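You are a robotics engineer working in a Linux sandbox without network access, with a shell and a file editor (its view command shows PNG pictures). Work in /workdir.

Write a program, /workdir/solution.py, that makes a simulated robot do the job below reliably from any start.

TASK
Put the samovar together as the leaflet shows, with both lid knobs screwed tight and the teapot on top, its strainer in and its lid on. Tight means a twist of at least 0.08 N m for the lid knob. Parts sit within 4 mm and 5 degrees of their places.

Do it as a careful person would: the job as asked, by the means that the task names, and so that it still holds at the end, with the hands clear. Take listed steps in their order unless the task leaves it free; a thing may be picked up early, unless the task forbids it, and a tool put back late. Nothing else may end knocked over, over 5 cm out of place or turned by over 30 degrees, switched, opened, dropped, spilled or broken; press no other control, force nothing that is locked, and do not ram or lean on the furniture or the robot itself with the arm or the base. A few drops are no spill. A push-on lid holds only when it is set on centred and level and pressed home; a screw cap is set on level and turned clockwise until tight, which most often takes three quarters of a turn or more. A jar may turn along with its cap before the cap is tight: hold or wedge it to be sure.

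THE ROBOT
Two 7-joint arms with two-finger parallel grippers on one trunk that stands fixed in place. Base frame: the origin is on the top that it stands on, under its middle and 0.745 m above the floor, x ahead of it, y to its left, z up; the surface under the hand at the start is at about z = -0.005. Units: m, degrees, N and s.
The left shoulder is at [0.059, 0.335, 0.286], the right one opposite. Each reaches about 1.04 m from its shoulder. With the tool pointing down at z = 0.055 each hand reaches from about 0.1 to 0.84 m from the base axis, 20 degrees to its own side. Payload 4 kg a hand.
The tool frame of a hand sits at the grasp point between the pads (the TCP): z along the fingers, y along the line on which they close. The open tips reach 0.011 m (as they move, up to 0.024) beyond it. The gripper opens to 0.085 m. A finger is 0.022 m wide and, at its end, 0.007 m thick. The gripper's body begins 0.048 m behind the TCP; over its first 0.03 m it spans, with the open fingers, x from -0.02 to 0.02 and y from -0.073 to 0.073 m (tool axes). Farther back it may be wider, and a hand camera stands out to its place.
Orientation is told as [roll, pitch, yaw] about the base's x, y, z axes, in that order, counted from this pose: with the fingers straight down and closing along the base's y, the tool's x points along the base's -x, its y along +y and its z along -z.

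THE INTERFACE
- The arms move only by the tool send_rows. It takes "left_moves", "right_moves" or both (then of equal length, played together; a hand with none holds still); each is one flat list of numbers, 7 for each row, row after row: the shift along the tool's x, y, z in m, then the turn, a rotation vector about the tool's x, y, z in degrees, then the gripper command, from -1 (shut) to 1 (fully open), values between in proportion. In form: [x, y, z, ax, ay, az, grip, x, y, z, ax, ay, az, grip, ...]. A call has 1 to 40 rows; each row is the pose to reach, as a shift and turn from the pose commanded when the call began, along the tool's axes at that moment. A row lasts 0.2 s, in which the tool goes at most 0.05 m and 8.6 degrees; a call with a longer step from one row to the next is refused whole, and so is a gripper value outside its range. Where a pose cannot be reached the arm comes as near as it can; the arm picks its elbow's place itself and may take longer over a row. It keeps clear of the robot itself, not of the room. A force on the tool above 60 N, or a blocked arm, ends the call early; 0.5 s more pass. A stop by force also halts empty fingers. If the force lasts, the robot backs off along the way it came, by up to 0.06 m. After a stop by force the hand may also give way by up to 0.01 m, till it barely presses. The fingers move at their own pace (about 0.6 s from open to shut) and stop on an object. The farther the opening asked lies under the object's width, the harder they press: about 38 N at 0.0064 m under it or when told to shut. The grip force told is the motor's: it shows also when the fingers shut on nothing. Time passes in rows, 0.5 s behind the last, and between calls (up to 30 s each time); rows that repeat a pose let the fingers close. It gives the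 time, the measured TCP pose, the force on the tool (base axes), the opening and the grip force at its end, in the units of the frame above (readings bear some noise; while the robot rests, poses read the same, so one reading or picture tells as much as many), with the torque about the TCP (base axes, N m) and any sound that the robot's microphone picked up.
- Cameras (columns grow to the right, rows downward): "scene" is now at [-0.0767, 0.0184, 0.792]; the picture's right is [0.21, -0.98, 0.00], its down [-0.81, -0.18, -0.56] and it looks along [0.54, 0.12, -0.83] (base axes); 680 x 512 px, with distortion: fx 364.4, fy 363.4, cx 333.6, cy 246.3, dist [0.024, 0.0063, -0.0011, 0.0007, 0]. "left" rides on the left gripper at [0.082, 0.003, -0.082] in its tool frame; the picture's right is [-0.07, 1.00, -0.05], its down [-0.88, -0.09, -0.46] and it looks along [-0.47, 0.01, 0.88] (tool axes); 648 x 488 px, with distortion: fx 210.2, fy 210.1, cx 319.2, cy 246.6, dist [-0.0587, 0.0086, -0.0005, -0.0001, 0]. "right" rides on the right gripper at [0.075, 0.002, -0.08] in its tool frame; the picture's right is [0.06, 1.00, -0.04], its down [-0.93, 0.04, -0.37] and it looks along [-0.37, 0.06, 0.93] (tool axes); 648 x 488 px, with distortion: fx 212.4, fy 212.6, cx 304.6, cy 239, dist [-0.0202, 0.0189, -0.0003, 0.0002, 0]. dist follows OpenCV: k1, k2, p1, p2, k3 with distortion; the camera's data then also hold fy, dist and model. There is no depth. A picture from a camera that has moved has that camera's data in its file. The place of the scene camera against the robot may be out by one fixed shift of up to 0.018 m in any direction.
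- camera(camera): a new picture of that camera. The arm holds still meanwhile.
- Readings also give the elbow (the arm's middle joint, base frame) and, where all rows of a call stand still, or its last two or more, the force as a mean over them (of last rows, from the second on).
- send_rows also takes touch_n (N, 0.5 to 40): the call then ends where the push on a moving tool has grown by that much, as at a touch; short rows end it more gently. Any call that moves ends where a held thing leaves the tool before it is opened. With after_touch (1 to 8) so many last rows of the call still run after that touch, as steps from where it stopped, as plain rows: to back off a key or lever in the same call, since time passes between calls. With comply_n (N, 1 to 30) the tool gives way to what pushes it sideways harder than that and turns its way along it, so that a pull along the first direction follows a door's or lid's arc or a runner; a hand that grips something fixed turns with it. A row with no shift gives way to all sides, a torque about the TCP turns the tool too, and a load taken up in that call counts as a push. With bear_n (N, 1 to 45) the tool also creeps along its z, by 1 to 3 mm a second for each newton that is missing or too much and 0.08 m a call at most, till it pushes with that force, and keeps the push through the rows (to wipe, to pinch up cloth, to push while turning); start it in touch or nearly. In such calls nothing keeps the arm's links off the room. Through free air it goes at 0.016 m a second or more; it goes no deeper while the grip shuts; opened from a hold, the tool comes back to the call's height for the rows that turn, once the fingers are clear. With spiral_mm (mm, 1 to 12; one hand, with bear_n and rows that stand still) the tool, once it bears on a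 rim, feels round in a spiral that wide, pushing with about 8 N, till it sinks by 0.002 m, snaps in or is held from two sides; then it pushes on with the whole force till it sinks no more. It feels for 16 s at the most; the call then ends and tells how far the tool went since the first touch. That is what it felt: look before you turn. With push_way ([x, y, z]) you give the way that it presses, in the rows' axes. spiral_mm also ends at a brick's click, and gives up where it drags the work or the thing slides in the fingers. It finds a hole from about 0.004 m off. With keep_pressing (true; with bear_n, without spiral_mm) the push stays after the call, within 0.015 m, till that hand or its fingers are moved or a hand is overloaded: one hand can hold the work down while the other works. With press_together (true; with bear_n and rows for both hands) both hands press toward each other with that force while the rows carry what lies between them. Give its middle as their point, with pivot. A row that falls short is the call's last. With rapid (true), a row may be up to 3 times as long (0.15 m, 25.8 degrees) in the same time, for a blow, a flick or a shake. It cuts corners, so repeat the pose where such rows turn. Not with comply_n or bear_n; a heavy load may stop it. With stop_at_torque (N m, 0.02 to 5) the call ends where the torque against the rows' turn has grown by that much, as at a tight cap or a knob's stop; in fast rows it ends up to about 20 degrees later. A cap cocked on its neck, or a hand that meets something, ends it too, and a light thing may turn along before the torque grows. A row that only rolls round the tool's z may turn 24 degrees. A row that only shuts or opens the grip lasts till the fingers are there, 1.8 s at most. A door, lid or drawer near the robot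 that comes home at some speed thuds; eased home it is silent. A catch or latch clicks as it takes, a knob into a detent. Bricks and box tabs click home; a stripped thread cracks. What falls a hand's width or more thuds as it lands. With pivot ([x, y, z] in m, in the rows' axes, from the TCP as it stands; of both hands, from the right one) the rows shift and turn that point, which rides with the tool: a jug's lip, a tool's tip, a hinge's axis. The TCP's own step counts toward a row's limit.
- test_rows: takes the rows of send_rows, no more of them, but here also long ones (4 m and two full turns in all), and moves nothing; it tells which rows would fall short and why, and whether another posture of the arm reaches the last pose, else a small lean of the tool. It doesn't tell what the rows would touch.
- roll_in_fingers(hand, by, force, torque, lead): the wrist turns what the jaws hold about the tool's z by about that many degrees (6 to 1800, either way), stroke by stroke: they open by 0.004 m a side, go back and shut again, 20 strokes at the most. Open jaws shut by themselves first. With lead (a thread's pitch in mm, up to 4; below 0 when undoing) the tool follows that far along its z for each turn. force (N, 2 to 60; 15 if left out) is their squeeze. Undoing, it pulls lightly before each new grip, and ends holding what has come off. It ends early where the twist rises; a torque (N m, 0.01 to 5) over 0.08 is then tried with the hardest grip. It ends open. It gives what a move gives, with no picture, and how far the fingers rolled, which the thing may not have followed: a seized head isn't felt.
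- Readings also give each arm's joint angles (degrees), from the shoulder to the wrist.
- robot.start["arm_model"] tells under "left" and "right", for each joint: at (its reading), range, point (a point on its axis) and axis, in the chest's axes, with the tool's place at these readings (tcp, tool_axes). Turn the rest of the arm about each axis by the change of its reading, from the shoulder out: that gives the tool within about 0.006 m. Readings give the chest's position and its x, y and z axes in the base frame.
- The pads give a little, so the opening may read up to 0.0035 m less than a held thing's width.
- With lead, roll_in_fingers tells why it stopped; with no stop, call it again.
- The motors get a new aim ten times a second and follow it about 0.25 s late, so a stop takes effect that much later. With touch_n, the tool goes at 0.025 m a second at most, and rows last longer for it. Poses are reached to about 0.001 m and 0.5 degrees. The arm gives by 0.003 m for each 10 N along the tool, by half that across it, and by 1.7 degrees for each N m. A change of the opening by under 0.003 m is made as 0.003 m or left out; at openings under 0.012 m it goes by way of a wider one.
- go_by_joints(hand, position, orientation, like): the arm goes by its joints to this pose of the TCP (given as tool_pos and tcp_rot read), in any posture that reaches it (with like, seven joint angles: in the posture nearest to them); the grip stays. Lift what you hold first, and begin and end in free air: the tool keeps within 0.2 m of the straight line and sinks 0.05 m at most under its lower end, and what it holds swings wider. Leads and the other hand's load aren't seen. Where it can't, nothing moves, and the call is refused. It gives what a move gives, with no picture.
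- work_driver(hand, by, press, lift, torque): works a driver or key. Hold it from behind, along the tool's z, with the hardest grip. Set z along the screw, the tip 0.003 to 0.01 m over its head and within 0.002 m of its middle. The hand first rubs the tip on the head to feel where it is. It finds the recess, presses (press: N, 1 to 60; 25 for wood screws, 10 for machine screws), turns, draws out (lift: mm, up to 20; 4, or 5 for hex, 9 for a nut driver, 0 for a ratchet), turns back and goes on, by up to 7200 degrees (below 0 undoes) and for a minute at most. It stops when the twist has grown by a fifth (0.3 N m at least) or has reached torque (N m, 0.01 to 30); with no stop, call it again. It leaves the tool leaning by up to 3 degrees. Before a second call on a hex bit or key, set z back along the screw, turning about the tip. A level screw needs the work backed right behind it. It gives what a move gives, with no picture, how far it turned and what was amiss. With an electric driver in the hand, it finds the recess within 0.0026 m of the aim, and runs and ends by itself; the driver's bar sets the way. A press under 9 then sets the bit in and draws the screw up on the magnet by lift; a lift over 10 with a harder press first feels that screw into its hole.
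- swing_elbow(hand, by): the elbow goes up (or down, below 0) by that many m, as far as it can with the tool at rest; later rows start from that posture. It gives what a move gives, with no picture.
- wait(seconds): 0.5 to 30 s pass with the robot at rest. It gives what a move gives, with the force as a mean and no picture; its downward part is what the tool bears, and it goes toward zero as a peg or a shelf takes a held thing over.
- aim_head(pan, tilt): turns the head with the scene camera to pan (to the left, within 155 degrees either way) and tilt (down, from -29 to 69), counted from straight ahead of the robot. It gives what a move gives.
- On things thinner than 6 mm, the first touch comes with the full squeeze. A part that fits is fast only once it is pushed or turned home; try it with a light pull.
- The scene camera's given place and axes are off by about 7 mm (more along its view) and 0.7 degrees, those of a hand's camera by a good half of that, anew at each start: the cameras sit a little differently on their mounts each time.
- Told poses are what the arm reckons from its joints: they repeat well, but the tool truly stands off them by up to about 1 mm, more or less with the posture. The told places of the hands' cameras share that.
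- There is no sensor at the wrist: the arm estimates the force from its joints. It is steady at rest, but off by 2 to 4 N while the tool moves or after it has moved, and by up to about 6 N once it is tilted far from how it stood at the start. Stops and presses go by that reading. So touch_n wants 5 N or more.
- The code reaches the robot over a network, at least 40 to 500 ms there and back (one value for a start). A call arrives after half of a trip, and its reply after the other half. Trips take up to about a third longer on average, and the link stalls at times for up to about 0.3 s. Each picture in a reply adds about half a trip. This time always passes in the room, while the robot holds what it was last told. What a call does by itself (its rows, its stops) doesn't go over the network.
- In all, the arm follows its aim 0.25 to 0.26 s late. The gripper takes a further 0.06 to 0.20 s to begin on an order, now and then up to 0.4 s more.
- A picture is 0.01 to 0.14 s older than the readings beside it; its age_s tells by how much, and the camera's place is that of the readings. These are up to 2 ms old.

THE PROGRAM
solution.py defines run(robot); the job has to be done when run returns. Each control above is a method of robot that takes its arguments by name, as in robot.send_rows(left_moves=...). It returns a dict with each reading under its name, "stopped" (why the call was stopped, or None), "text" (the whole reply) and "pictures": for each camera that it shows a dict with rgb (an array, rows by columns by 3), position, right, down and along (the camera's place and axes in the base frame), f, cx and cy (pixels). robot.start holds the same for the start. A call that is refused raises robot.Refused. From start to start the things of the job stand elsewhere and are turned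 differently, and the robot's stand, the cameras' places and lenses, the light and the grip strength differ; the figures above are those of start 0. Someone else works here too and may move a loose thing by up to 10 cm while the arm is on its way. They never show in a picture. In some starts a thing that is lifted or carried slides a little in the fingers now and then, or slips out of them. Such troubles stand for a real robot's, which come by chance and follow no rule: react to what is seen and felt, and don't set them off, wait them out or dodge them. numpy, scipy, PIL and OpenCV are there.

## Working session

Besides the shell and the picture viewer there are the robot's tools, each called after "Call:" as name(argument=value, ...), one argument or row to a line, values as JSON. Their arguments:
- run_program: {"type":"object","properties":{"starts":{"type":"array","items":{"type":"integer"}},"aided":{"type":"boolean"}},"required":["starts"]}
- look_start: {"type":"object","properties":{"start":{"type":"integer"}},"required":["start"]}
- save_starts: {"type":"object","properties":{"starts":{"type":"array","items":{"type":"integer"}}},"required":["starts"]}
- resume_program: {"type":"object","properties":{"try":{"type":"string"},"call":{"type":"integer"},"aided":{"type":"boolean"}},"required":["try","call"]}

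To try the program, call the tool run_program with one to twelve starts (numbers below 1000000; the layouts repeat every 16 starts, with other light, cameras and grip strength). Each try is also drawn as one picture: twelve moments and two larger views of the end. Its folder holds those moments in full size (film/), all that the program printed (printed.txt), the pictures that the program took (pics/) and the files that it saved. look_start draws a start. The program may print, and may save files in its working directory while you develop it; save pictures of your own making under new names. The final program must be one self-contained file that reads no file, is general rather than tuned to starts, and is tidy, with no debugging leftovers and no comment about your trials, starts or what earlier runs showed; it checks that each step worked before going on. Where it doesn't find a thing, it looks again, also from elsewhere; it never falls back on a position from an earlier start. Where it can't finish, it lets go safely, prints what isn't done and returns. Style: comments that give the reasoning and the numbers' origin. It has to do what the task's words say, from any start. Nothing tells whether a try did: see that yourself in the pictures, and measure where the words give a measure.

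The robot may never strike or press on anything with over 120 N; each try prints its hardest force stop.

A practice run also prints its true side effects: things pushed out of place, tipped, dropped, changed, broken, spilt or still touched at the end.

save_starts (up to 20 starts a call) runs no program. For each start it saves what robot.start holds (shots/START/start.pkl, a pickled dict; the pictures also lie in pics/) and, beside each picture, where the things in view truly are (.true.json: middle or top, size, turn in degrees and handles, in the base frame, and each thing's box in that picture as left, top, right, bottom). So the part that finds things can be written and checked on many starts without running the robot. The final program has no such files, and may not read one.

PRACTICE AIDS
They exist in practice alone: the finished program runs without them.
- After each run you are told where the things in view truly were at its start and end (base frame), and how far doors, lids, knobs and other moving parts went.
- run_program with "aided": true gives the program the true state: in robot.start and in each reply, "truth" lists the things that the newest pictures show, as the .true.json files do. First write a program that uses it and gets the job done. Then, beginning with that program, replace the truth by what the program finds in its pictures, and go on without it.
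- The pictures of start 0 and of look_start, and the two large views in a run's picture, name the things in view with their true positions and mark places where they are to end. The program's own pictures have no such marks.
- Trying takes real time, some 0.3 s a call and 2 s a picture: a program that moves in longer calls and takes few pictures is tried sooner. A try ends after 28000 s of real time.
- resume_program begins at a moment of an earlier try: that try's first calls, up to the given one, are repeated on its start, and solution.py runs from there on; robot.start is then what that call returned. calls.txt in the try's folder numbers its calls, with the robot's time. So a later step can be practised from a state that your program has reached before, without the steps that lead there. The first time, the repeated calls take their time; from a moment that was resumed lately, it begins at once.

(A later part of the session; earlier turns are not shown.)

```bash
cd /workdir && ls && wc -l src/*.py && ls runs | tail -30
```

```text
data
dev
pics
runs
shots
solution.py
src
start0
tmp
  165 src/10_geometry.py
  217 src/15_arm.py
   87 src/20_shapes.py
  138 src/25_parts.py
  239 src/40_views.py
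  124 src/50_finding.py
  145 src/60_scene.py
  123 src/70_planning.py
  531 src/80_job.py
 1769 total
016_start4
016_start5
016_start6
016_start7
016_start8
016_start9
017_start12
017_start13
017_start14
017_start15
018_start11
019_start11
020_start1
020_start14
021_start104
021_start107
021_start108
021_start98
022_start208
022_start210
022_start211
022_start212
022_start213
022_start214
022_start215
022_start217
022_start218
022_start221
022_start222
022_start223
```

```bash
cd /workdir && cat src/80_job.py
```

```text
# --------------------------------------------------------------------------------------
# The job
# --------------------------------------------------------------------------------------

# base: what a part sits on. place: where its foot belongs in that one's frame. depth: how far it goes in or over.
# mate: the small feature that takes it, if there is one.
Seat = collections.namedtuple("Seat", "base place depth mate", defaults=[None])

PITCH = 0.001  # of the studs' thread
THREAD = 0.003  # a knob slips 8 mm over its stud, and is tight after this much more
STROKE = 110  # the last joint goes this far either way in a free stroke


def seats_of(scene):
    """The leaflet's steps, in its order."""
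    return {scene.tap: Seat(scene.body, (0, -0.1213, 0.073), 0.02, SOCKET),
            scene.lid: Seat(scene.body, (0, 0, 0.153), 0.007),
            **{knob: Seat(scene.lid, (x, 0, 0.01), 0.012, stud) for knob, (x, stud) in zip(scene.knobs, STUDS)},
            scene.crown: Seat(scene.lid, (0, 0, 0.01), 0.026),
            scene.teapot: Seat(scene.crown, (0, 0, 0.034), 0.016),
            scene.strainer: Seat(scene.teapot, (0, 0, 0.042), 0.03),
            scene.teapot_lid: Seat(scene.strainer, (0, 0, 0.0315), 0.007)}


class Job:
    """Puts the samovar together."""

    def __init__(self, robot):
        self.robot = robot
        self.arms = [Arm(robot, "left"), Arm(robot, "right")]
        self.mounts = dict.fromkeys(("left", "right", "scene"), shift())
        self.scene = None
        self.seats = {}  # by part, in the leaflet's order
        self.built = []  # the parts that are on the samovar
        self.tight = set()  # the knobs that have been felt to come tight
        self.goes = collections.Counter()  # how often each part has been set on
        self.busy = None  # the arm that is not parked
        self.studied = None  # the arm and the mate for which the samovar was last measured
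        # Wide views come from these sides in turn: the camera's lean, its bearing and its roll.
        self.sides = collections.deque([(18, 180, 0), (22, 90, -80), (12, 180, 140), (22, -90, 80), (18, 0, 0)])

    # ---- Moving and looking ----

    def obstacles(self, arm):
        other, = (other for other in self.arms if other is not arm)
        solids = placed(other.pose, HAND_SOLIDS + finger_solids(other.opening))
        if self.scene is None:
            return solids + self.fixtures() + [box((-2, 2), (-2, 2), (-0.1, 0.28))]
        return solids + self.scene.floor() + self.scene.obstacles(arm.held)

    def fixtures(self):
        """The robot's own arm bases, and the head's post with its foot."""
        solids = [box((-0.15, 0.02), (-0.06, 0.06), (-0.1, 1)), box((-0.15, 0.09), (-0.06, 0.06), (-0.1, 0.14))]
        for x, y, z in (arm.shoulder for arm in self.arms):
            solids += [cylinder(0.048, -0.1, z, x, y), cylinder(0.085, z - 0.09, z + 0.06, x, y),
                       box((x - 0.057, x + 0.057), (y - 0.057, y + 0.057), (-0.1, 0.004))]
        return solids

    def travel(self, arm, goal, opening=None):
        """Moves one arm through free air; the other waits at its side."""
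        if self.busy not in (None, arm):
            self.park(self.busy)
        self.busy = arm
        solids = Solids(self.obstacles(arm))
        if abs(wrap(arm.joints[0] * arm.signs[0] - arm.posture(arm.aim)[0])) > 60:
            # While the upper arm is near upright, the first and third joints can wind up against each other.
            q = np.clip(arm.posture(shift(z=max(0.42 - arm.aim[2, 3], 0)) @ arm.aim), JOINTS_LOW, JOINTS_HIGH)
            arm.travel(arm.pose_at(q), solids)
            arm.command("go_by_joints", position=arm.reply[arm.name + "_tool_pos"],
                        orientation=arm.reply[arm.name + "_tcp_rot"], like=(q * arm.signs).tolist())
        arm.travel(goal, solids, opening)

    def park(self, arm):
        side = np.sign(arm.shoulder[1])
        self.travel(arm, shift(0.36, 0.64 * side, 0.4) @ turn(z=180 + 45 * side) @ FINGERS_DOWN, OPEN)
        self.busy = None

    def handiest(self, place):
        """The arm that has a place nearest to the middle of its reach; in doubt the one at work."""
        return min(self.arms, key=lambda arm: abs(math.dist(place, arm.shoulder) - 0.55) - 0.15 * (arm is self.busy))

    def look(self, arm=None):
        camera = arm.name if arm else "scene"
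        picture = self.robot.camera(camera=camera)["pictures"][camera]
        return View(camera, picture, self.mounts[camera], *((arm.pose, arm.opening) if arm else ()))

    def overlook(self, arm, targets):
        """Wide views from 0.44 m, each from another side and with the camera rolled another way."""
        views = []
        for target, (lean, bearing, roll) in zip(targets, self.sides):
            out = (target - arm.shoulder) * [1, 1, 0]
            way = (turn(z=heading(out) + bearing) @ turn(y=lean))[:3, 2]
            # The part of the picture that the fingers leave free lies about 16 degrees off the tool's axis.
            tool = swing(UP, way) @ turn(z=heading(out) + 180 + roll) @ FINGERS_DOWN @ turn(y=16)
            for pull in np.arange(0, 0.4, 0.03) * np.sign(np.linalg.norm(out) - 0.42):  # toward the mid reach
                tool[:3, 3] = target - pull * unit(out) + 0.44 * way - tool[:3, :3] @ EYE
                tool[2, 3] = max(tool[2, 3], 0.325)
                if arm.ease(tool) > 3 and arm.gap(tool, hand_points(OPEN), Solids(self.obstacles(arm))) > 0.005:
                    self.travel(arm, tool, OPEN)
                    views.append(self.look(arm))
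                    break
        return views

    def survey(self, board):
        """Views of the whole board from the head and from both hands."""
        views = []
        for arm in self.arms:
            views += self.overlook(arm, carry(board, np.outer([-0.25, -0.08, 0, 0.08, 0.25], [1, 0, 0])))
        self.park(self.arms[-1])
        return views + [self.look()]

    def get_bearings(self):
        """Finds the board, sets the cameras right by it, and finds the things."""
        for arm in self.arms:
            self.park(arm)
        for pan in (None, 0, 30, -30):
            if pan is not None:
                self.robot.aim_head(pan=pan, tilt=55)
            board = find_board(self.look())
            if board is None:
                continue
            views = self.survey(board)
            try:
                board, self.mounts = calibrate(views, board)
            except Trouble as trouble:
                print(f"Looking again: {trouble}.")
                continue
            scene = Scene(board, views, self.fixtures())
            scene.take_stock(views)
            if scene.body.pose is not None:
                break
        else:
            raise Trouble("the board with the samovar's body was not found")
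        self.scene, self.seats = scene, seats_of(scene)

    def seek(self, thing):
        """Looks for a missing thing from new sides: round where it was last, then everywhere.

        A place where it has been missed twice holds something that only looks like it.
        """
        scene, shunned = self.scene, thing.misses[:-1]
        self.sides.rotate(2)
        if thing.misses:
            last = thing.misses[-1] * [1, 1, 0]
            views = self.overlook(self.handiest(last), [last] * 4) + [self.look()]
            if scene.search(thing, views, last, (0.2, 0.2), shunned):
                return
        if not scene.search(thing, self.survey(scene.board), None, (0.68, 0.45), shunned, 0.25):
            raise Trouble(f"the {thing.kind.name} was not found")

    def close_views(self, arm, target, back, count, *without):
        views = []
        for tool in vantages(self.scene, arm, target, back, count, self.scene.others(*without)):
            self.travel(arm, tool, OPEN)
            views.append(self.look(arm))
        return views

    def study(self, arm, thing):
        """Measures a loose thing from close by, with the arm that is to take it: each arm errs in its own way."""
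        views = self.close_views(arm, thing.middle, 0.06 + 0.6 * thing.kind.radius, 2, thing)
        if not (self.scene.pin_down(thing, views) or self.scene.pin_askew(thing, views)):
            raise thing.lost()
        thing.views = views

    def study_seat(self, arm, part):
        """Measures the samovar from round the place where a part is to go."""
        scene, seat = self.scene, self.seats[part]
        target = self.due(part)[:3, 3] + UP * seat.depth
        back = 0.12 if seat.base is scene.body else 0.05 if seat.mate else 0.07
        views = self.close_views(arm, target + 0.002 * UP, back, 3 if seat.mate else 2, part)
        self.refit(views)
        if seat.mate:
            seat.base.pose = fit(views, seat.mate, seat.base.pose, shift(*target), MATE, scene.others(), 0.002)
        self.studied = arm, seat.mate

    def inspect(self, arm, part):
        """Measures a part that has been set on. One that hangs askew counts as loose again."""
        scene, kind = self.scene, part.kind
        back = 0.12 if self.seats[part].base is scene.body else 0.07
        views = self.close_views(arm, carry(self.due(part), 2 * kind.middle), back, 2, part)
        self.refit(views, part)
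        if not scene.pin_askew(part, views):
            raise part.lost()
        part.views, self.studied = views, (arm, None)
        off = part.middle - carry(self.due(part), kind.middle)
        if max(abs(off[2]) / 0.004, tilt_of(part.pose) / 5, math.hypot(*off[:2]) / 0.008) > self.leeway(part):
            self.built.remove(part)
            raise Trouble(f"the {kind.name} hangs askew")
        self.level(part, views)
        self.turn_lid_by_knobs()

    def refit(self, views, *without):
        """Fits the samovar again, from the bottom up."""
        body = self.scene.body
        if not self.level(body, views):
            raise body.lost()
        for part in self.built:
            if part not in without:
                self.level(part, views)
        self.turn_lid_by_knobs()

    def level(self, thing, views):
        """Fits a thing that is known to sit level on its seat; what it bears moves along. Tells whether it shows."""
        shape, others, pose = thing.kind.shape, self.scene.others(thing), levelled(thing.pose)
        pose[2, 3] = (self.due(thing) if thing in self.seats else self.scene.board)[2, 3]
        for reach in (0.008, 0.003) if thing.kind is BODY else (0.004,):
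            pose = fit(views, shape, pose, shift(*thing.middle), SEATED, others, reach)
        if likeness(views, shape, pose, others) < 0.4:
            return False
        riders = [thing]
        for part in self.built:
            if self.seats[part].base in riders:
                riders.append(part)
                part.pose = shift(*(pose - thing.pose)[:2, 3]) @ part.pose
        thing.pose = pose
        return True

    def turn_lid_by_knobs(self):
        """Once a knob is on, it shows the lid's turn better than the studs do."""
        lid = self.scene.lid
        ways = [(knob.middle - lid.middle) * self.seats[knob].place[0] for knob in self.tight if knob.views]
        if ways:
            lid.pose = lid.pose @ turn(z=wrap(heading(sum(ways)) - heading(lid.pose[:, 0])))

    # ---- Planning ----

    def due(self, part):
        """Where a part belongs: level on its base, and turned as the body is or so that it looks the same."""
        base, place = self.seats[part][:2]
        yaw = heading(self.scene.body.pose[:, 0])
        if part in self.built:
            own = heading(part.pose[:, 0])
            yaw = own + wrap(yaw - own, part.kind.period) if part.kind.period else own
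        return shift(*carry(levelled(base.pose), place)) @ turn(z=yaw)

    def leeway(self, part):
        """A part that measures a little off each time it is set on is rather measured amiss than set amiss."""
        return 1 + 0.4 * max(self.goes[part] - 1, 0)

    def sits(self, part):
        """Whether a part has been seen in its place, well within the task's 4 mm and 5 degrees."""
        if part not in self.built or self.scene.body.pose is None:
            return False
        if any(self.seats[other].base is part and other.kind is not KNOB for other in self.built):
            return True  # it was, before the next part went on top
        if not part.views or part.kind is KNOB:
            return bool(part.views) and part in self.tight
        off = inverse(self.due(part)) @ part.pose
        return max(math.hypot(*off[:2, 3]) / 0.0033, abs(heading(off[:, 0])) / 2.7) < self.leeway(part)

    def next_move(self, part):
        """Plans a part's next move, and tells whether it ends on the samovar.

        A part that cannot go straight to its seat is first stood on the board; one that is upside down
        is laid on its side before that. The hand leans 45 degrees one way to take it and the other to leave it.
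        """
        scene, kind = self.scene, part.kind
        arms = [(arm, 8 * (arm is self.busy)) for arm in self.arms]
        # A knob has to be held along its axis to be screwed on.
        grasps = [grasp for grasp in kind.grips if kind is not KNOB or lean_of(grasp.pose) < 1]
        goals, places = [(self.due(part), 0)], free_places(scene, self.arms, part)
        for rest in [rest for rest in kind.rests if tilt_of(rest) < 95] + [None]:
            plan = best_plan(scene, arms, part, part.pose, goals, grasps)
            if plan or rest is None:
                return plan, rest is kind.rests[0]
            stops = [place @ turn(z=yaw) @ rest for place in places
                     for yaw in range(0, 360 if tilt_of(rest) > 5 else kind.period or 1, 45)]
            onward = [best_plan(scene, arms, part, stop, goals, grasps) for stop in stops]
            goals = [(stop, plan.worth) for stop, plan in zip(stops, onward) if plan]
            goals = sorted(goals, key=lambda goal: -goal[1])[:8]
            grasps, places = kind.grips, [shift(*goal[:2, 3], places[0][2, 3]) for goal, _ in goals[:2]]
            if not goals:
                return None, False

    def prepare(self, part):
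        """Plans a part's next move on what the arm that makes it has measured itself."""
        for _ in range(6):
            plan, last = self.next_move(part)
            arm = plan.arm if plan else self.handiest(part.middle)
            if plan and last and part not in self.built and self.studied != (arm, self.seats[part].mate):
                self.study_seat(arm, part)
            elif not part.views or plan and part.views[0].camera != arm.name:
                (self.inspect if part in self.built else self.study)(arm, part)
            else:
                break
        if not plan:
            part.views = []
            raise Trouble(f"no hand can take the {part.kind.name} where it lies")
        return plan, last

    # ---- Handling ----

    def feel(self, arm, tool, step, force):
        """Moves straight to a pose, or to the first touch on the way. Tells whether it touched."""
        stopped = arm.play(between(arm.aim, tool, step), touch_n=force)
        if stopped and "force" not in stopped:
            raise Trouble(f"the {arm.name} arm stopped: {stopped}")
        return bool(stopped)

    def confirm(self, arm, thing):
        """Makes sure with one more picture that a thing is still where it was measured."""
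        if not still_there(self.look(arm), thing, self.scene.others(thing)):
            raise Trouble(f"the {thing.kind.name} has shifted") if thing in self.built else thing.lost()

    def close_on(self, arm, thing, grasp):
        arm.grip(0)
        if abs(arm.opening - grasp.width) > 0.0035:
            raise Trouble(f"the fingers shut to {arm.opening * 1000:.0f} mm on the {thing.kind.name}")

    def pick(self, arm, thing, grasp, centred):
        """Takes hold of a thing. If it has to be `centred`, it is first pinched crosswise."""
        scene, tool, opening = self.scene, thing.pose @ grasp.pose, grasp.width + GAPE
        first = tool
        if centred:
            solids = Solids(scene.obstacles(thing)), Solids(scene.floor())
            worths = {side: comfort(arm, tool @ turn(z=side))
                      + min(room(arm, tool @ turn(z=side * share), opening, *solids) for share in (0.3, 0.6, 1))
                      for side in (-90, 90)}
            if max(worths.values()) > -math.inf:
                first = tool @ turn(z=max(worths, key=worths.get))
        thing.views = []
        self.travel(arm, first @ shift(z=-BACK), opening)
        self.confirm(arm, thing)
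        arm.width = opening - LOOSE
        if self.feel(arm, first, 0.005, 10):
            raise Trouble(f"the fingers met something on their way to the {thing.kind.name}")
        self.confirm(arm, thing)
        if first is not tool:
            self.close_on(arm, thing, grasp)
            arm.grip(grasp.width + LOOSE)
            arm.go(tool)
        self.close_on(arm, thing, grasp)
        # The pads centre and align the thing; in their own plane it stays where it was.
        x, _, z = carry(inverse(arm.pose), tool[:3, 3]) * [first is tool, 0, 1]
        arm.held, arm.hold, arm.width, arm.source = thing, shift(x, 0, z) @ inverse(grasp.pose), arm.opening, tool

    def bring(self, arm, tool, height):
        """Lifts the held thing and brings the tool somewhat more than a height over a pose."""
        arm.go(shift(z=0.045) @ arm.aim, 0.012)
        self.travel(arm, shift(z=height + 0.015) @ tool)

    def check_hold(self, arm):
        """Sees how the thing now sits in the fingers; it may have slid on the way."""
        view, thing = self.look(arm), arm.held
        shape, pads = thing.kind.shape, arm.pose @ shift(z=0.015)
        kept = fit([view], shape, arm.pose @ arm.hold, pads, PINCHED, (), 0.002)
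        slid = fit([view], shape, fit([view], shape, kept, pads, SLID, (), 0.008), pads, SLID, (), 0.003)
        pose = max(kept, slid, key=lambda pose: likeness([view], shape, pose) + 0.12 * (pose is kept))
        if abs(arm.opening - arm.width) > 0.0035 or likeness([view], shape, pose) < 0.3:
            raise Trouble(f"the {thing.kind.name} does not sit in the fingers as it should")
        arm.hold = inverse(arm.pose) @ pose
        return view

    def lower(self, arm, goal, height):
        """Lowers the held thing from a height to its goal, by touch. Gives how far short of it it stopped."""
        tool = goal @ inverse(arm.hold)
        arm.go(shift(z=height + 0.003) @ tool, 0.003)
        tool = shift(*(arm.aim - arm.pose)[:2, 3]) @ tool  # friction keeps the arm up to 1 mm off its aim
        arm.go(shift(z=height + 0.002) @ tool)
        self.feel(arm, shift(z=-0.0015) @ tool, 0.002, 6)
        return (arm.pose @ arm.hold)[2, 3] - goal[2, 3]

    def let_go(self, arm):
        """Opens the fingers and draws them back."""
        if arm.held:
            arm.held.pose, arm.held = arm.pose @ arm.hold, None
        width, arm.width = arm.width, None
        arm.grip(width + LOOSE)
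        arm.go(arm.aim @ shift(z=-BACK), 0.012)

    def set_down(self, arm, goal):
        """Sets the held thing down on the board."""
        self.bring(arm, goal @ inverse(arm.hold), 0.003)
        self.check_hold(arm)
        if self.lower(arm, goal, 0.003) > 0.005:
            raise Trouble(f"the {arm.held.kind.name} met something over the board")
        self.let_go(arm)

    def seat(self, arm, goal):
        """Sets the held part on the samovar. Where it stops on a rim, it is lifted and tried a little aside."""
        scene, part = self.scene, arm.held
        depth = self.seats[part].depth
        if part.kind is KNOB:
            goal, depth = shift(z=THREAD) @ goal, depth - THREAD
        self.bring(arm, goal @ inverse(arm.hold), depth)
        view = self.check_hold(arm)
        if not self.built and not still_there(view, scene.body, [Thing(part.kind, arm.pose @ arm.hold)]):
            raise Trouble("the body has shifted")  # while it is bare, it is a loose thing like the others
        asides = [*circle(0.0009, 0, 6), *circle(0.0017, 0, 12)] if part.kind is KNOB else circle(0.0015, 0, 5)
        for aside in [np.zeros(3), *asides]:
            if self.lower(arm, shift(*aside) @ goal, depth) < 0.004 * self.leeway(part):
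                self.built.append(part)
                return
        raise Trouble(f"the {part.kind.name} does not go down to its seat")

    def run_down(self, arm):
        """Runs the knob between the fingers down to half a turn short of tight, and ends open.

        These strokes keep to one axis. The wrist's own wander by a few mm, and would drag the loose lid along.
        """
        angle, left = arm.posture(arm.aim)[6], 360 * THREAD / PITCH - 180
        middle = arm.aim @ turn(z=-angle)  # with the last joint at 0

        def stroke(begin, end, lead):
            angles = np.linspace(begin, end, math.ceil(abs(end - begin) / 8.4) + 1)
            return [middle @ shift(z=lead * (a - begin) / 360) @ turn(z=a) for a in angles]

        while left > 30:
            by = np.clip(STROKE - angle, 0, left)
            # Turning back, the joint's own friction shows as up to 0.3 N m.
            left = 0 if arm.play(stroke(angle, angle + by, PITCH), stop_at_torque=0.42) else left - by
            middle = middle @ shift(z=PITCH * by / 360)
            arm.grip(arm.width + LOOSE)
            angle = -STROKE if left > 30 else -80
            arm.play(stroke(heading((inverse(middle) @ arm.aim)[:, 0]), angle, 0))
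            if left > 30:
                arm.grip(arm.width - 0.003)

    def screw(self, arm):
        """Screws the knob between the fingers tight.

        The wrist is asked for twice the task's 0.08 N m, since the arm only estimates it.
        """
        knob, arm.held = arm.held, None
        knob.pose = self.due(knob)
        self.run_down(arm)
        if not any("twist" in (arm.command("roll_in_fingers", by=720, force=20, torque=0.16, lead=PITCH * 1000)["stopped"] or "")
                   for _ in range(2)):
            raise Trouble("the knob did not come tight")
        self.tight.add(knob)
        # The twist turns the loose lid a degree or two. A pinch along its rim draws the knob back in line.
        arm.grip(arm.width + LOOSE)
        lid = self.due(self.scene.lid)
        place = carry(lid, self.seats[knob].place)
        tools = [arm.aim @ turn(z=wrap(heading(arm.aim[:, 0]) - heading(lid[:, 0]) + flip)) for flip in (0, 180)]
        tool = min(tools, key=lambda tool: abs(arm.posture(tool)[6]) + angle_apart(arm.aim, tool))
        arm.go(moved_to(tool, (*place[:2], tool[2, 3])))
        arm.grip(arm.width - 0.002)

    # ---- The steps ----

    def advance(self, part):
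        """Makes a part's next move toward its place."""
        body = self.scene.body
        if body.pose is None:
            self.seek(body)
            for other in self.built:
                other.pose, other.views = self.due(other), []
        if part.pose is None:
            self.seek(part)
        if part in self.built and not part.views:
            return self.inspect(self.busy or self.handiest(part.middle), part)
        (_, arm, grasp, goal), last = self.prepare(part)
        self.pick(arm, part, grasp, last and part.kind is KNOB)
        if not last:
            return self.set_down(arm, goal)
        self.studied = None
        self.goes[part] += 1
        if part not in self.built:
            self.seat(arm, goal)
        elif part.kind is not KNOB:  # it is only a little off, and is set right without leaving its seat
            self.lower(arm, self.due(part), 0)
        if part.kind is KNOB:
            self.screw(arm)
        self.let_go(arm)
        for knob in self.tight if part.kind is LID else ():
            knob.pose = self.due(knob)

    def recover(self):
        """After a trouble: gets the hand empty and clear, and notes what has to be looked at again."""
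        arm, self.studied = self.busy, None
        self.built = [part for part in self.built if part.pose is not None]
        self.tight &= set(self.built)
        if arm is None or arm.width is None:
            return
        thing = arm.held
        if thing:
            arm.grip(0)
            if arm.opening < 0.002:
                arm.held = arm.width = None
                return self.note_fall(thing, arm.pose @ arm.hold)
            # It is still held, but maybe not as it was: it goes back where it came from, by touch.
            self.bring(arm, arm.source, 0.02)
            self.feel(arm, arm.source, 0.003, 7)
        self.let_go(arm)

    def note_fall(self, thing, pose):
        """A thing has slipped out. From over its seat it may have fallen into it, and it may have hit others."""
        thing.pose = pose
        if math.dist(pose[:2, 3], self.scene.body.pose[:2, 3]) < 0.2:
            for part in self.built:
                part.views = []
        if math.dist(pose[:2, 3], self.due(thing)[:2, 3]) < 0.025:
            thing.pose = moved_to(levelled(pose), self.due(thing)[:3, 3])
            self.built += [thing] * (thing not in self.built)
        else:
            thing.lost()

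    def undone(self):
        return [part for part in self.seats if not self.sits(part)]

    def assemble(self):
        """Works on the first part that does not sit, until all do or one has used up its moves."""
        self.get_bearings()
        moves = collections.Counter()
        while self.undone():
            part = self.undone()[0]
            moves[part] += 1
            if moves[part] > 16:
                raise Trouble(f"the {part.kind.name} could not be put in its place")
            if not attempt(self.advance, part) and not any(attempt(self.recover) for _ in range(3)):
                raise Trouble("the hand could not be got free")


def attempt(step, *arguments):
    """Tells whether a step went through without trouble."""
    try:
        step(*arguments)
    except Trouble as trouble:
        print(f"Trouble: {trouble}.")
        return False
    return True


def run(robot):
    job = Job(robot)
    attempt(job.assemble)
    if job.busy and attempt(job.recover):
        attempt(job.park, job.busy)
    undone = ", ".join(part.kind.name for part in job.undone()) if job.seats else "all steps"
    print(f"Not done: {undone}." if undone else "The samovar is put together.")
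```

```bash
cd /workdir && cat src/10_geometry.py src/15_arm.py
```

```text
import collections
import copy
import functools
import itertools
import math

import cv2
import numpy as np
from scipy import ndimage
from scipy.optimize import least_squares
from scipy.spatial.transform import Rotation


class Trouble(Exception):
    """A step did not go as planned; the text says what was seen or felt."""


# --------------------------------------------------------------------------------------
# Geometry. Lengths are in m, angles in degrees, and a pose is a 4 x 4 matrix.
# --------------------------------------------------------------------------------------

UP = np.array([0.0, 0.0, 1.0])
FINGERS_DOWN = np.diag([-1.0, 1.0, -1.0, 1.0])  # the tool at roll, pitch and yaw 0


def unit(v):
    return np.asarray(v, float) / (np.linalg.norm(v, axis=-1, keepdims=True) + 1e-12)


def wrap(angle, period=360.0):
    return (angle + period / 2) % period - period / 2


def heading(v):
    return math.degrees(math.atan2(v[1], v[0]))


def angle_between(a, b):
    return math.degrees(math.acos(np.clip(unit(a) @ unit(b), -1, 1)))


def shift(x=0.0, y=0.0, z=0.0):
    pose = np.eye(4)
    pose[:3, 3] = x, y, z
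    return pose


def turn(x=0.0, y=0.0, z=0.0):
    """The turn by a rotation vector."""
    pose = np.eye(4)
    pose[:3, :3] = cv2.Rodrigues(np.radians([x, y, z]))[0]
    return pose


def turn_of(pose):
    return Rotation.from_matrix(pose[:3, :3]).as_rotvec(degrees=True)


def inverse(pose):
    out = np.eye(4)
    out[:3, :3] = pose[:3, :3].T
    out[:3, 3] = -pose[:3, :3].T @ pose[:3, 3]
    return out


def carry(pose, points):
    return np.asarray(points, float) @ pose[:3, :3].T + pose[:3, 3]


def moved_to(pose, place):
    out = pose.copy()
    out[:3, 3] = place
    return out


def swing(a, b):
    """The shortest turn that takes direction a to direction b."""
    axis = np.cross(a, b)
    if np.linalg.norm(axis) < 1e-9:
        axis = np.cross(a, np.eye(3)[np.argmin(np.abs(a))])
    return turn(*unit(axis) * angle_between(a, b))


def distance(a, b):
    return float(np.linalg.norm(a[:3, 3] - b[:3, 3]))


def angle_apart(a, b):
    return math.degrees(math.acos(np.clip((np.sum(a[:3, :3] * b[:3, :3]) - 1) / 2, -1, 1)))


def tilt_of(pose):
    return angle_between(pose[:3, 2], UP)


def levelled(pose):
    return shift(*pose[:3, 3]) @ turn(z=heading(pose[:, 0]))


def circle(radius, z=0.0, count=24):
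    a = np.arange(count) * 2 * np.pi / count
    return np.stack([radius * np.cos(a), radius * np.sin(a), np.full(count, z)], 1)


def between(a, b, step, step_turn=7.5):
    """Poses from a (left out) to b, in steps no longer than those given."""
    rotation = turn_of(inverse(a) @ b)
    count = max(1, math.ceil(max(distance(a, b) / step, np.linalg.norm(rotation) / step_turn)))
    return [moved_to(a @ turn(*rotation * s), a[:3, 3] * (1 - s) + b[:3, 3] * s)
            for s in np.arange(1, count + 1) / count]


class Solids:
    """Boxes and cylinders that the hands and their loads keep away from."""

    def __init__(self, solids):
        self.into = np.array([inverse(pose) for pose, _, _ in solids], np.float32)
        self.half = np.array([half for _, half, _ in solids], np.float32)
        self.round = np.array([is_round for _, _, is_round in solids])

    def gaps(self, points, which=slice(None)):
        into, half = self.into[which], self.half[which, None]
        local = points.astype(np.float32) @ into[:, :3, :3].transpose(0, 2, 1) + into[:, None, :3, 3]
        out = np.abs(local) - half
        is_round = self.round[which]
        out[is_round, :, 0] = np.hypot(local[is_round, :, 0], local[is_round, :, 1]) - half[is_round, :, 0]
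        out[is_round, :, 1] = -1
        return np.linalg.norm(np.maximum(out, 0), axis=2) + np.minimum(out.max(2), 0)

    def gap(self, points):
        """The least distance from the points to any solid (below 0: inside); exact up to 6 cm."""
        middle = points.mean(0, keepdims=True)
        near = self.gaps(middle)[:, 0] < np.linalg.norm(points - middle, axis=1).max() + 0.06
        return min(0.06, float(self.gaps(points, near).min())) if near.any() else 0.06


def box(x, y, z):
    """A box, given by its two bounds along each axis."""
    bounds = np.array([x, y, z], float)
    return shift(*bounds.mean(1)), np.abs(bounds[:, 1] - bounds[:, 0]) / 2, False


def cylinder(radius, z0, z1, x=0.0, y=0.0):
    return shift(x, y, (z0 + z1) / 2), np.array([radius, radius, abs(z1 - z0) / 2]), True


def placed(pose, solids):
    return [(pose @ own, half, is_round) for own, half, is_round in solids]


def skin(solids, spacing):
    """Points on the surfaces of solids."""
    points = []
    for pose, half, is_round in solids:
        ticks = [np.linspace(-h, h, math.ceil(2 * h / spacing) + 1) for h in half]
        if is_round:
            count = max(8, math.ceil(2 * np.pi * half[0] / spacing))
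            local = np.vstack([circle(half[0], z, count) for z in ticks[2]])
        else:
            local = np.stack(np.meshgrid(*ticks), -1).reshape(-1, 3)
            local = local[(np.abs(local) >= half - 1e-9).any(1)]
        points.append(carry(pose, local))
    return np.vstack(points)


# --------------------------------------------------------------------------------------
# The arms
# --------------------------------------------------------------------------------------

OPEN = 0.085
EYE = np.array([0.08, 0, -0.08])  # about where a hand's camera sits, in the tool frame
# The joints' working ranges: short of their stops, of a stretched elbow and of a straight wrist.
JOINTS_LOW = np.array([-125, -60, -90, 16, -125, 12, -165])
JOINTS_HIGH = np.array([125, 120, 90, 143, 125, 114, 165])


def tip_reach(opening):
    """How far the finger tips stand beyond the TCP: 11 mm open, 24 mm shut, on a 57 mm link's arc."""
    return 0.024 - 0.0572 + math.sqrt(0.0572 ** 2 - (min(opening, OPEN) / 2 - 0.006) ** 2)


def finger_solids(opening):
    """Pads, finger backs and links, in the tool frame, as one hand's camera shows the other hand."""
    tip, y = tip_reach(opening), opening / 2
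    solids = []
    for side in (-1, 1):
        solids += [box((-0.011, 0.011), (side * y, side * (y + 0.0075)), (tip - 0.038, tip)),
                   box((-0.009, 0.009), (side * (y + 0.007), side * (y + 0.014)), (tip - 0.038, tip - 0.007)),
                   box((-0.015, 0.015), (side * y, side * (y + 0.019)), (tip - 0.045, tip - 0.038)),
                   box((-0.02, 0.02), (side * y, side * (y + 0.032)), (tip - 0.058, tip - 0.046)),
                   box((-0.02, 0.02), (side * y / 2, side * min(y + 0.048, 0.073)), (tip - 0.075, tip - 0.058))]
    return solids + [box((-0.02, 0.02), (-0.07, 0.07), (-0.093, tip - 0.075))]


# The palm, the plug box behind it, the hand camera, the wrist's housing and the wrist.
HAND_SOLIDS = [box((-0.032, 0.032), (-0.04, 0.04), (-0.09, -0.058)),
               cylinder(0.04, -0.15, -0.09),
               box((-0.054, -0.03), (-0.02, 0.02), (-0.122, -0.082)),
               box((0.064, 0.108), (-0.02, 0.02), (-0.12, -0.077)),
               box((0.04, 0.088), (-0.047, 0.047), (-0.175, -0.135)),
               cylinder(0.042, -0.35, -0.15)]


@functools.lru_cache(maxsize=None)
def hand_points(opening):
    return np.vstack([skin(finger_solids(opening), 0.011), skin(HAND_SOLIDS, 0.025)])


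class Arm:
    """One arm: its reach, its readings and its moves."""

    def __init__(self, robot, name):
        self.robot, self.name = robot, name
        model = robot.start["arm_model"][name]
        points = np.array(model["point"])
        self.shoulder = np.array([*points[0, :2], points[1, 2]]) + robot.start["chest position"]
        self.upper = np.linalg.norm(points[3] - points[1])
        self.fore = np.linalg.norm(points[5] - points[3])
        self.hand = np.linalg.norm(points[5] - model["tcp"])
        # The two arms are mirror images: their rolling joints count the other way round.
        self.signs = np.array([-1, 1, 1, 1, 1, 1, 1] if name == "left" else [1, 1, -1, 1, -1, 1, -1])
        self.asked = OPEN  # the opening last commanded
        self.held = None  # the thing in the fingers,
        self.hold = None  # its pose in the tool frame,
        self.source = None  # the tool's pose when they took it,
        self.width = None  # and its width, for as long as the fingers are round it
        self.read(robot.start)
        self.aim = self.pose  # the pose last commanded, from which rows are counted

    def read(self, reply):
        self.reply = reply
        self.pose = shift(*reply[self.name + "_tool_pos"])
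        self.pose[:3, :3] = Rotation.from_euler("xyz", reply[self.name + "_tcp_rot"], degrees=True).as_matrix()
        self.pose = self.pose @ FINGERS_DOWN
        self.force = np.array(reply[self.name + "_force"])
        self.torque = np.array(reply[self.name + "_ft_torque"])
        self.opening = reply[self.name + "_gripper_width"]
        self.joints = np.array(reply[self.name + "_joint angles"])
        return reply

    def posture(self, tool):
        """The joint angles for a pose, with the elbow straight up. A wrist out of reach is drawn in level."""
        x, y, z = tool[:3, 3] - self.hand * tool[:3, 2] - self.shoulder
        a, b = self.upper, self.fore
        shortest, longest = (math.sqrt(a * a + b * b + 2 * a * b * math.cos(math.radians(bend)))
                             for bend in (JOINTS_HIGH[3] + 1, JOINTS_LOW[3] - 1))
        d = min(max(math.sqrt(x * x + y * y + z * z), shortest), longest)
        pan = heading([x, y])
        bend = math.degrees(math.acos((d * d - a * a - b * b) / (2 * a * b)))
        lean = math.degrees(math.acos(min(z / d, 1)) - math.acos((a * a + d * d - b * b) / (2 * a * d)))
        m = (turn(z=pan) @ turn(y=lean + bend))[:3, :3].T @ tool[:3, :3] * [-1, -1, 1]
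        return np.array([pan, lean, 0, bend, heading(m[:, 2]), math.degrees(math.acos(np.clip(m[2, 2], -1, 1))),
                         heading([-m[2, 0], m[2, 1]])])

    def pose_at(self, q):
        return (shift(*self.shoulder) @ turn(z=q[0]) @ turn(y=q[1]) @ shift(z=self.upper) @ turn(y=q[3])
                @ shift(z=self.fore) @ turn(z=q[4]) @ turn(y=q[5]) @ shift(z=self.hand) @ turn(z=q[6] + 180))

    def ease(self, tool):
        """Degrees left before the first joint leaves its working range (below 0: out of reach)."""
        q = self.posture(tool)
        return float(np.minimum(q - JOINTS_LOW, JOINTS_HIGH - q).min())

    def points(self, opening=None):
        """Points on the hand and on what it holds, in the tool frame."""
        points = hand_points(round(self.opening if opening is None else opening, 3))
        return points if self.held is None else np.vstack([points, carry(self.hold, self.held.kind.skin)])

    def gap(self, tool, points, solids):
        """How near the solids come to points on the hand, or to the underside of the arm's two long links."""
        gap = solids.gap(carry(tool, points))
        wrist = carry(tool, -self.hand * UP)
        if wrist[2] < 0.42:
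            pan, lean = self.posture(tool)[:2]
            elbow = self.shoulder + self.upper * (turn(z=pan) @ turn(y=lean))[:3, 2]
            line = np.vstack([np.linspace((self.shoulder + elbow) / 2, elbow, 7), np.linspace(elbow, wrist, 9)])
            underside = carry(turn(z=pan), [(0, -0.06, -0.03), (0, 0, -0.05), (0, 0.06, -0.03)])
            gap = min(gap, solids.gap((line[:, None] + underside).reshape(-1, 3)))
        return gap

    def command(self, control, **arguments):
        """Calls a control that moves the arm by itself; later rows count from where it ended."""
        try:
            self.read(getattr(self.robot, control)(hand=self.name, **arguments))
        except self.robot.Refused as refusal:
            raise Trouble(f"{control} was refused: {refusal}") from refusal
        self.aim = self.pose
        return self.reply

    def play(self, poses, opening=None, **options):
        """Sends poses as rows. Returns why the arm was stopped, or None."""
        if opening is not None:
            self.asked = float(np.clip(opening, 0, OPEN))
        poses = list(poses)
        while poses:
            # A call takes 40 rows, and a rotation vector only names turns under half a circle.
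            back, rows = inverse(self.aim), []
            while poses and len(rows) < 40 and (not rows or np.linalg.norm(rows[-1][3:6]) < 150):
                self.aim = poses.pop(0)
                step = back @ self.aim
                rows.append([*step[:3, 3], *turn_of(step), 2 * self.asked / OPEN - 1])
            try:
                self.read(self.robot.send_rows(**{self.name + "_moves": np.ravel(rows).tolist()}, **options))
            except self.robot.Refused as refusal:
                self.aim = inverse(back)
                raise Trouble(f"a move was refused: {refusal}") from refusal
            short = distance(self.pose, self.aim) > 0.012
            yields = "bear_n" in options or "comply_n" in options
            if self.reply["stopped"] or short or yields:
                self.aim = self.pose
            if self.reply["stopped"] or (short and not yields):
                return self.reply["stopped"] or "the arm fell short"
        return None

    def go(self, tool, step=0.03, opening=None, **options):
        """A straight move through free air."""
        stopped = self.play(between(self.aim, tool, step), opening, **options)
        if stopped:
            raise Trouble(f"the {self.name} arm stopped: {stopped}")

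    def grip(self, opening):
        self.play([self.aim] * 2, opening)

    def route(self, goal, solids, points):
        """The lowest way up, across and down that keeps clear of everything: by 25 mm if there is one.

        Across, the joints move evenly, so none meets its stop and an upright load stays upright.
        Next to its ends the way may be as near to things as the ends are themselves.
        """
        def column(end, last_joint):
            postures = [self.posture(shift(z=z) @ end) for z in np.arange(0, max(0.5 - end[2, 3], 0.01), 0.03)]
            for q in postures:
                q[6] = last_joint + wrap(q[6] - last_joint)
            low, high = np.minimum(JOINTS_LOW, postures[0]), np.maximum(JOINTS_HIGH, postures[0])
            postures = np.clip(postures, low, high)
            return postures, [end] + [self.pose_at(q) for q in postures[1:]]

        def clear(poses, margin):
            return all(self.gap(tool, points, solids)
                       > min(margin, *(gap - 0.003 + 0.1 * distance(tool, end) for end, gap in ends))
                       for tool in poses)

        ends = [(end, self.gap(end, points, solids)) for end in (self.aim, goal)]
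        over_start, rise = column(self.aim, self.joints[6] * self.signs[6])
        over_goal, fall = column(goal, self.posture(goal)[6])
        # A longer way passes above the tallest loose part, in case one has been moved unseen.
        above = 0.09 if distance(self.aim, goal) > 0.1 else -1
        price = [[k + 20 * (carry(tool, points)[:, 2].min() < above) for k, tool in enumerate(poses)]
                 for poses in (rise, fall)]
        for margin in (0.025, 0.012, 0.005):
            heights = [range(len(list(itertools.takewhile(lambda tool: clear([tool], margin), poses))))
                       for poses in (rise, fall)]
            for i, j in sorted(itertools.product(*heights), key=lambda ij: price[0][ij[0]] + price[1][ij[1]]):
                qa, qb = over_start[i], over_goal[j]
                count = math.ceil(max(np.abs(qb - qa)[:4].max() / 1.2, np.abs(qb - qa).max() / 2.5, 1))
                if not clear((self.pose_at(qa + (qb - qa) * s) for s in (0.5, 0.25, 0.75, 0.1, 0.9)), margin):
                    continue
                across = [self.pose_at(qa + (qb - qa) * k / count) for k in range(1, count)]
                if clear(across, margin):
                    return rise[1:i + 1] + across + fall[j::-1]
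        raise Trouble(f"the {self.name} arm has no free way to {np.round(goal[:3, 3], 2)}")

    def travel(self, goal, solids, opening=None):
        """Goes to a pose round whatever stands in the way."""
        if distance(self.pose_at(self.posture(goal)), goal) > 0.005:
            raise Trouble(f"the {self.name} arm does not reach {np.round(goal[:3, 3], 2)}")
        points = self.points() if opening is None else np.vstack([self.points(), self.points(opening)])
        fine = [self.aim]
        for tool in self.route(goal, solids, points):
            fine += between(fine[-1], tool, 0.006, 1.2)
        rows = [self.aim]
        for tool, following in zip(fine[1:], fine[2:]):  # as few rows as their limits allow
            if distance(rows[-1], following) > 0.04 or angle_apart(rows[-1], following) > 8.4:
                rows.append(tool)
        stopped = self.play(rows[1:] + [goal], opening)
        if stopped:
            raise Trouble(f"the {self.name} arm stopped: {stopped}")
        # On long ways the robot's own aim strays by a few mm; its reading is off by up to 1 mm for friction.
        gap = inverse(self.aim) @ self.pose
        self.aim = self.aim @ nudge(0.6 * np.array([*gap[:3, 3], *turn_of(gap)]))
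```

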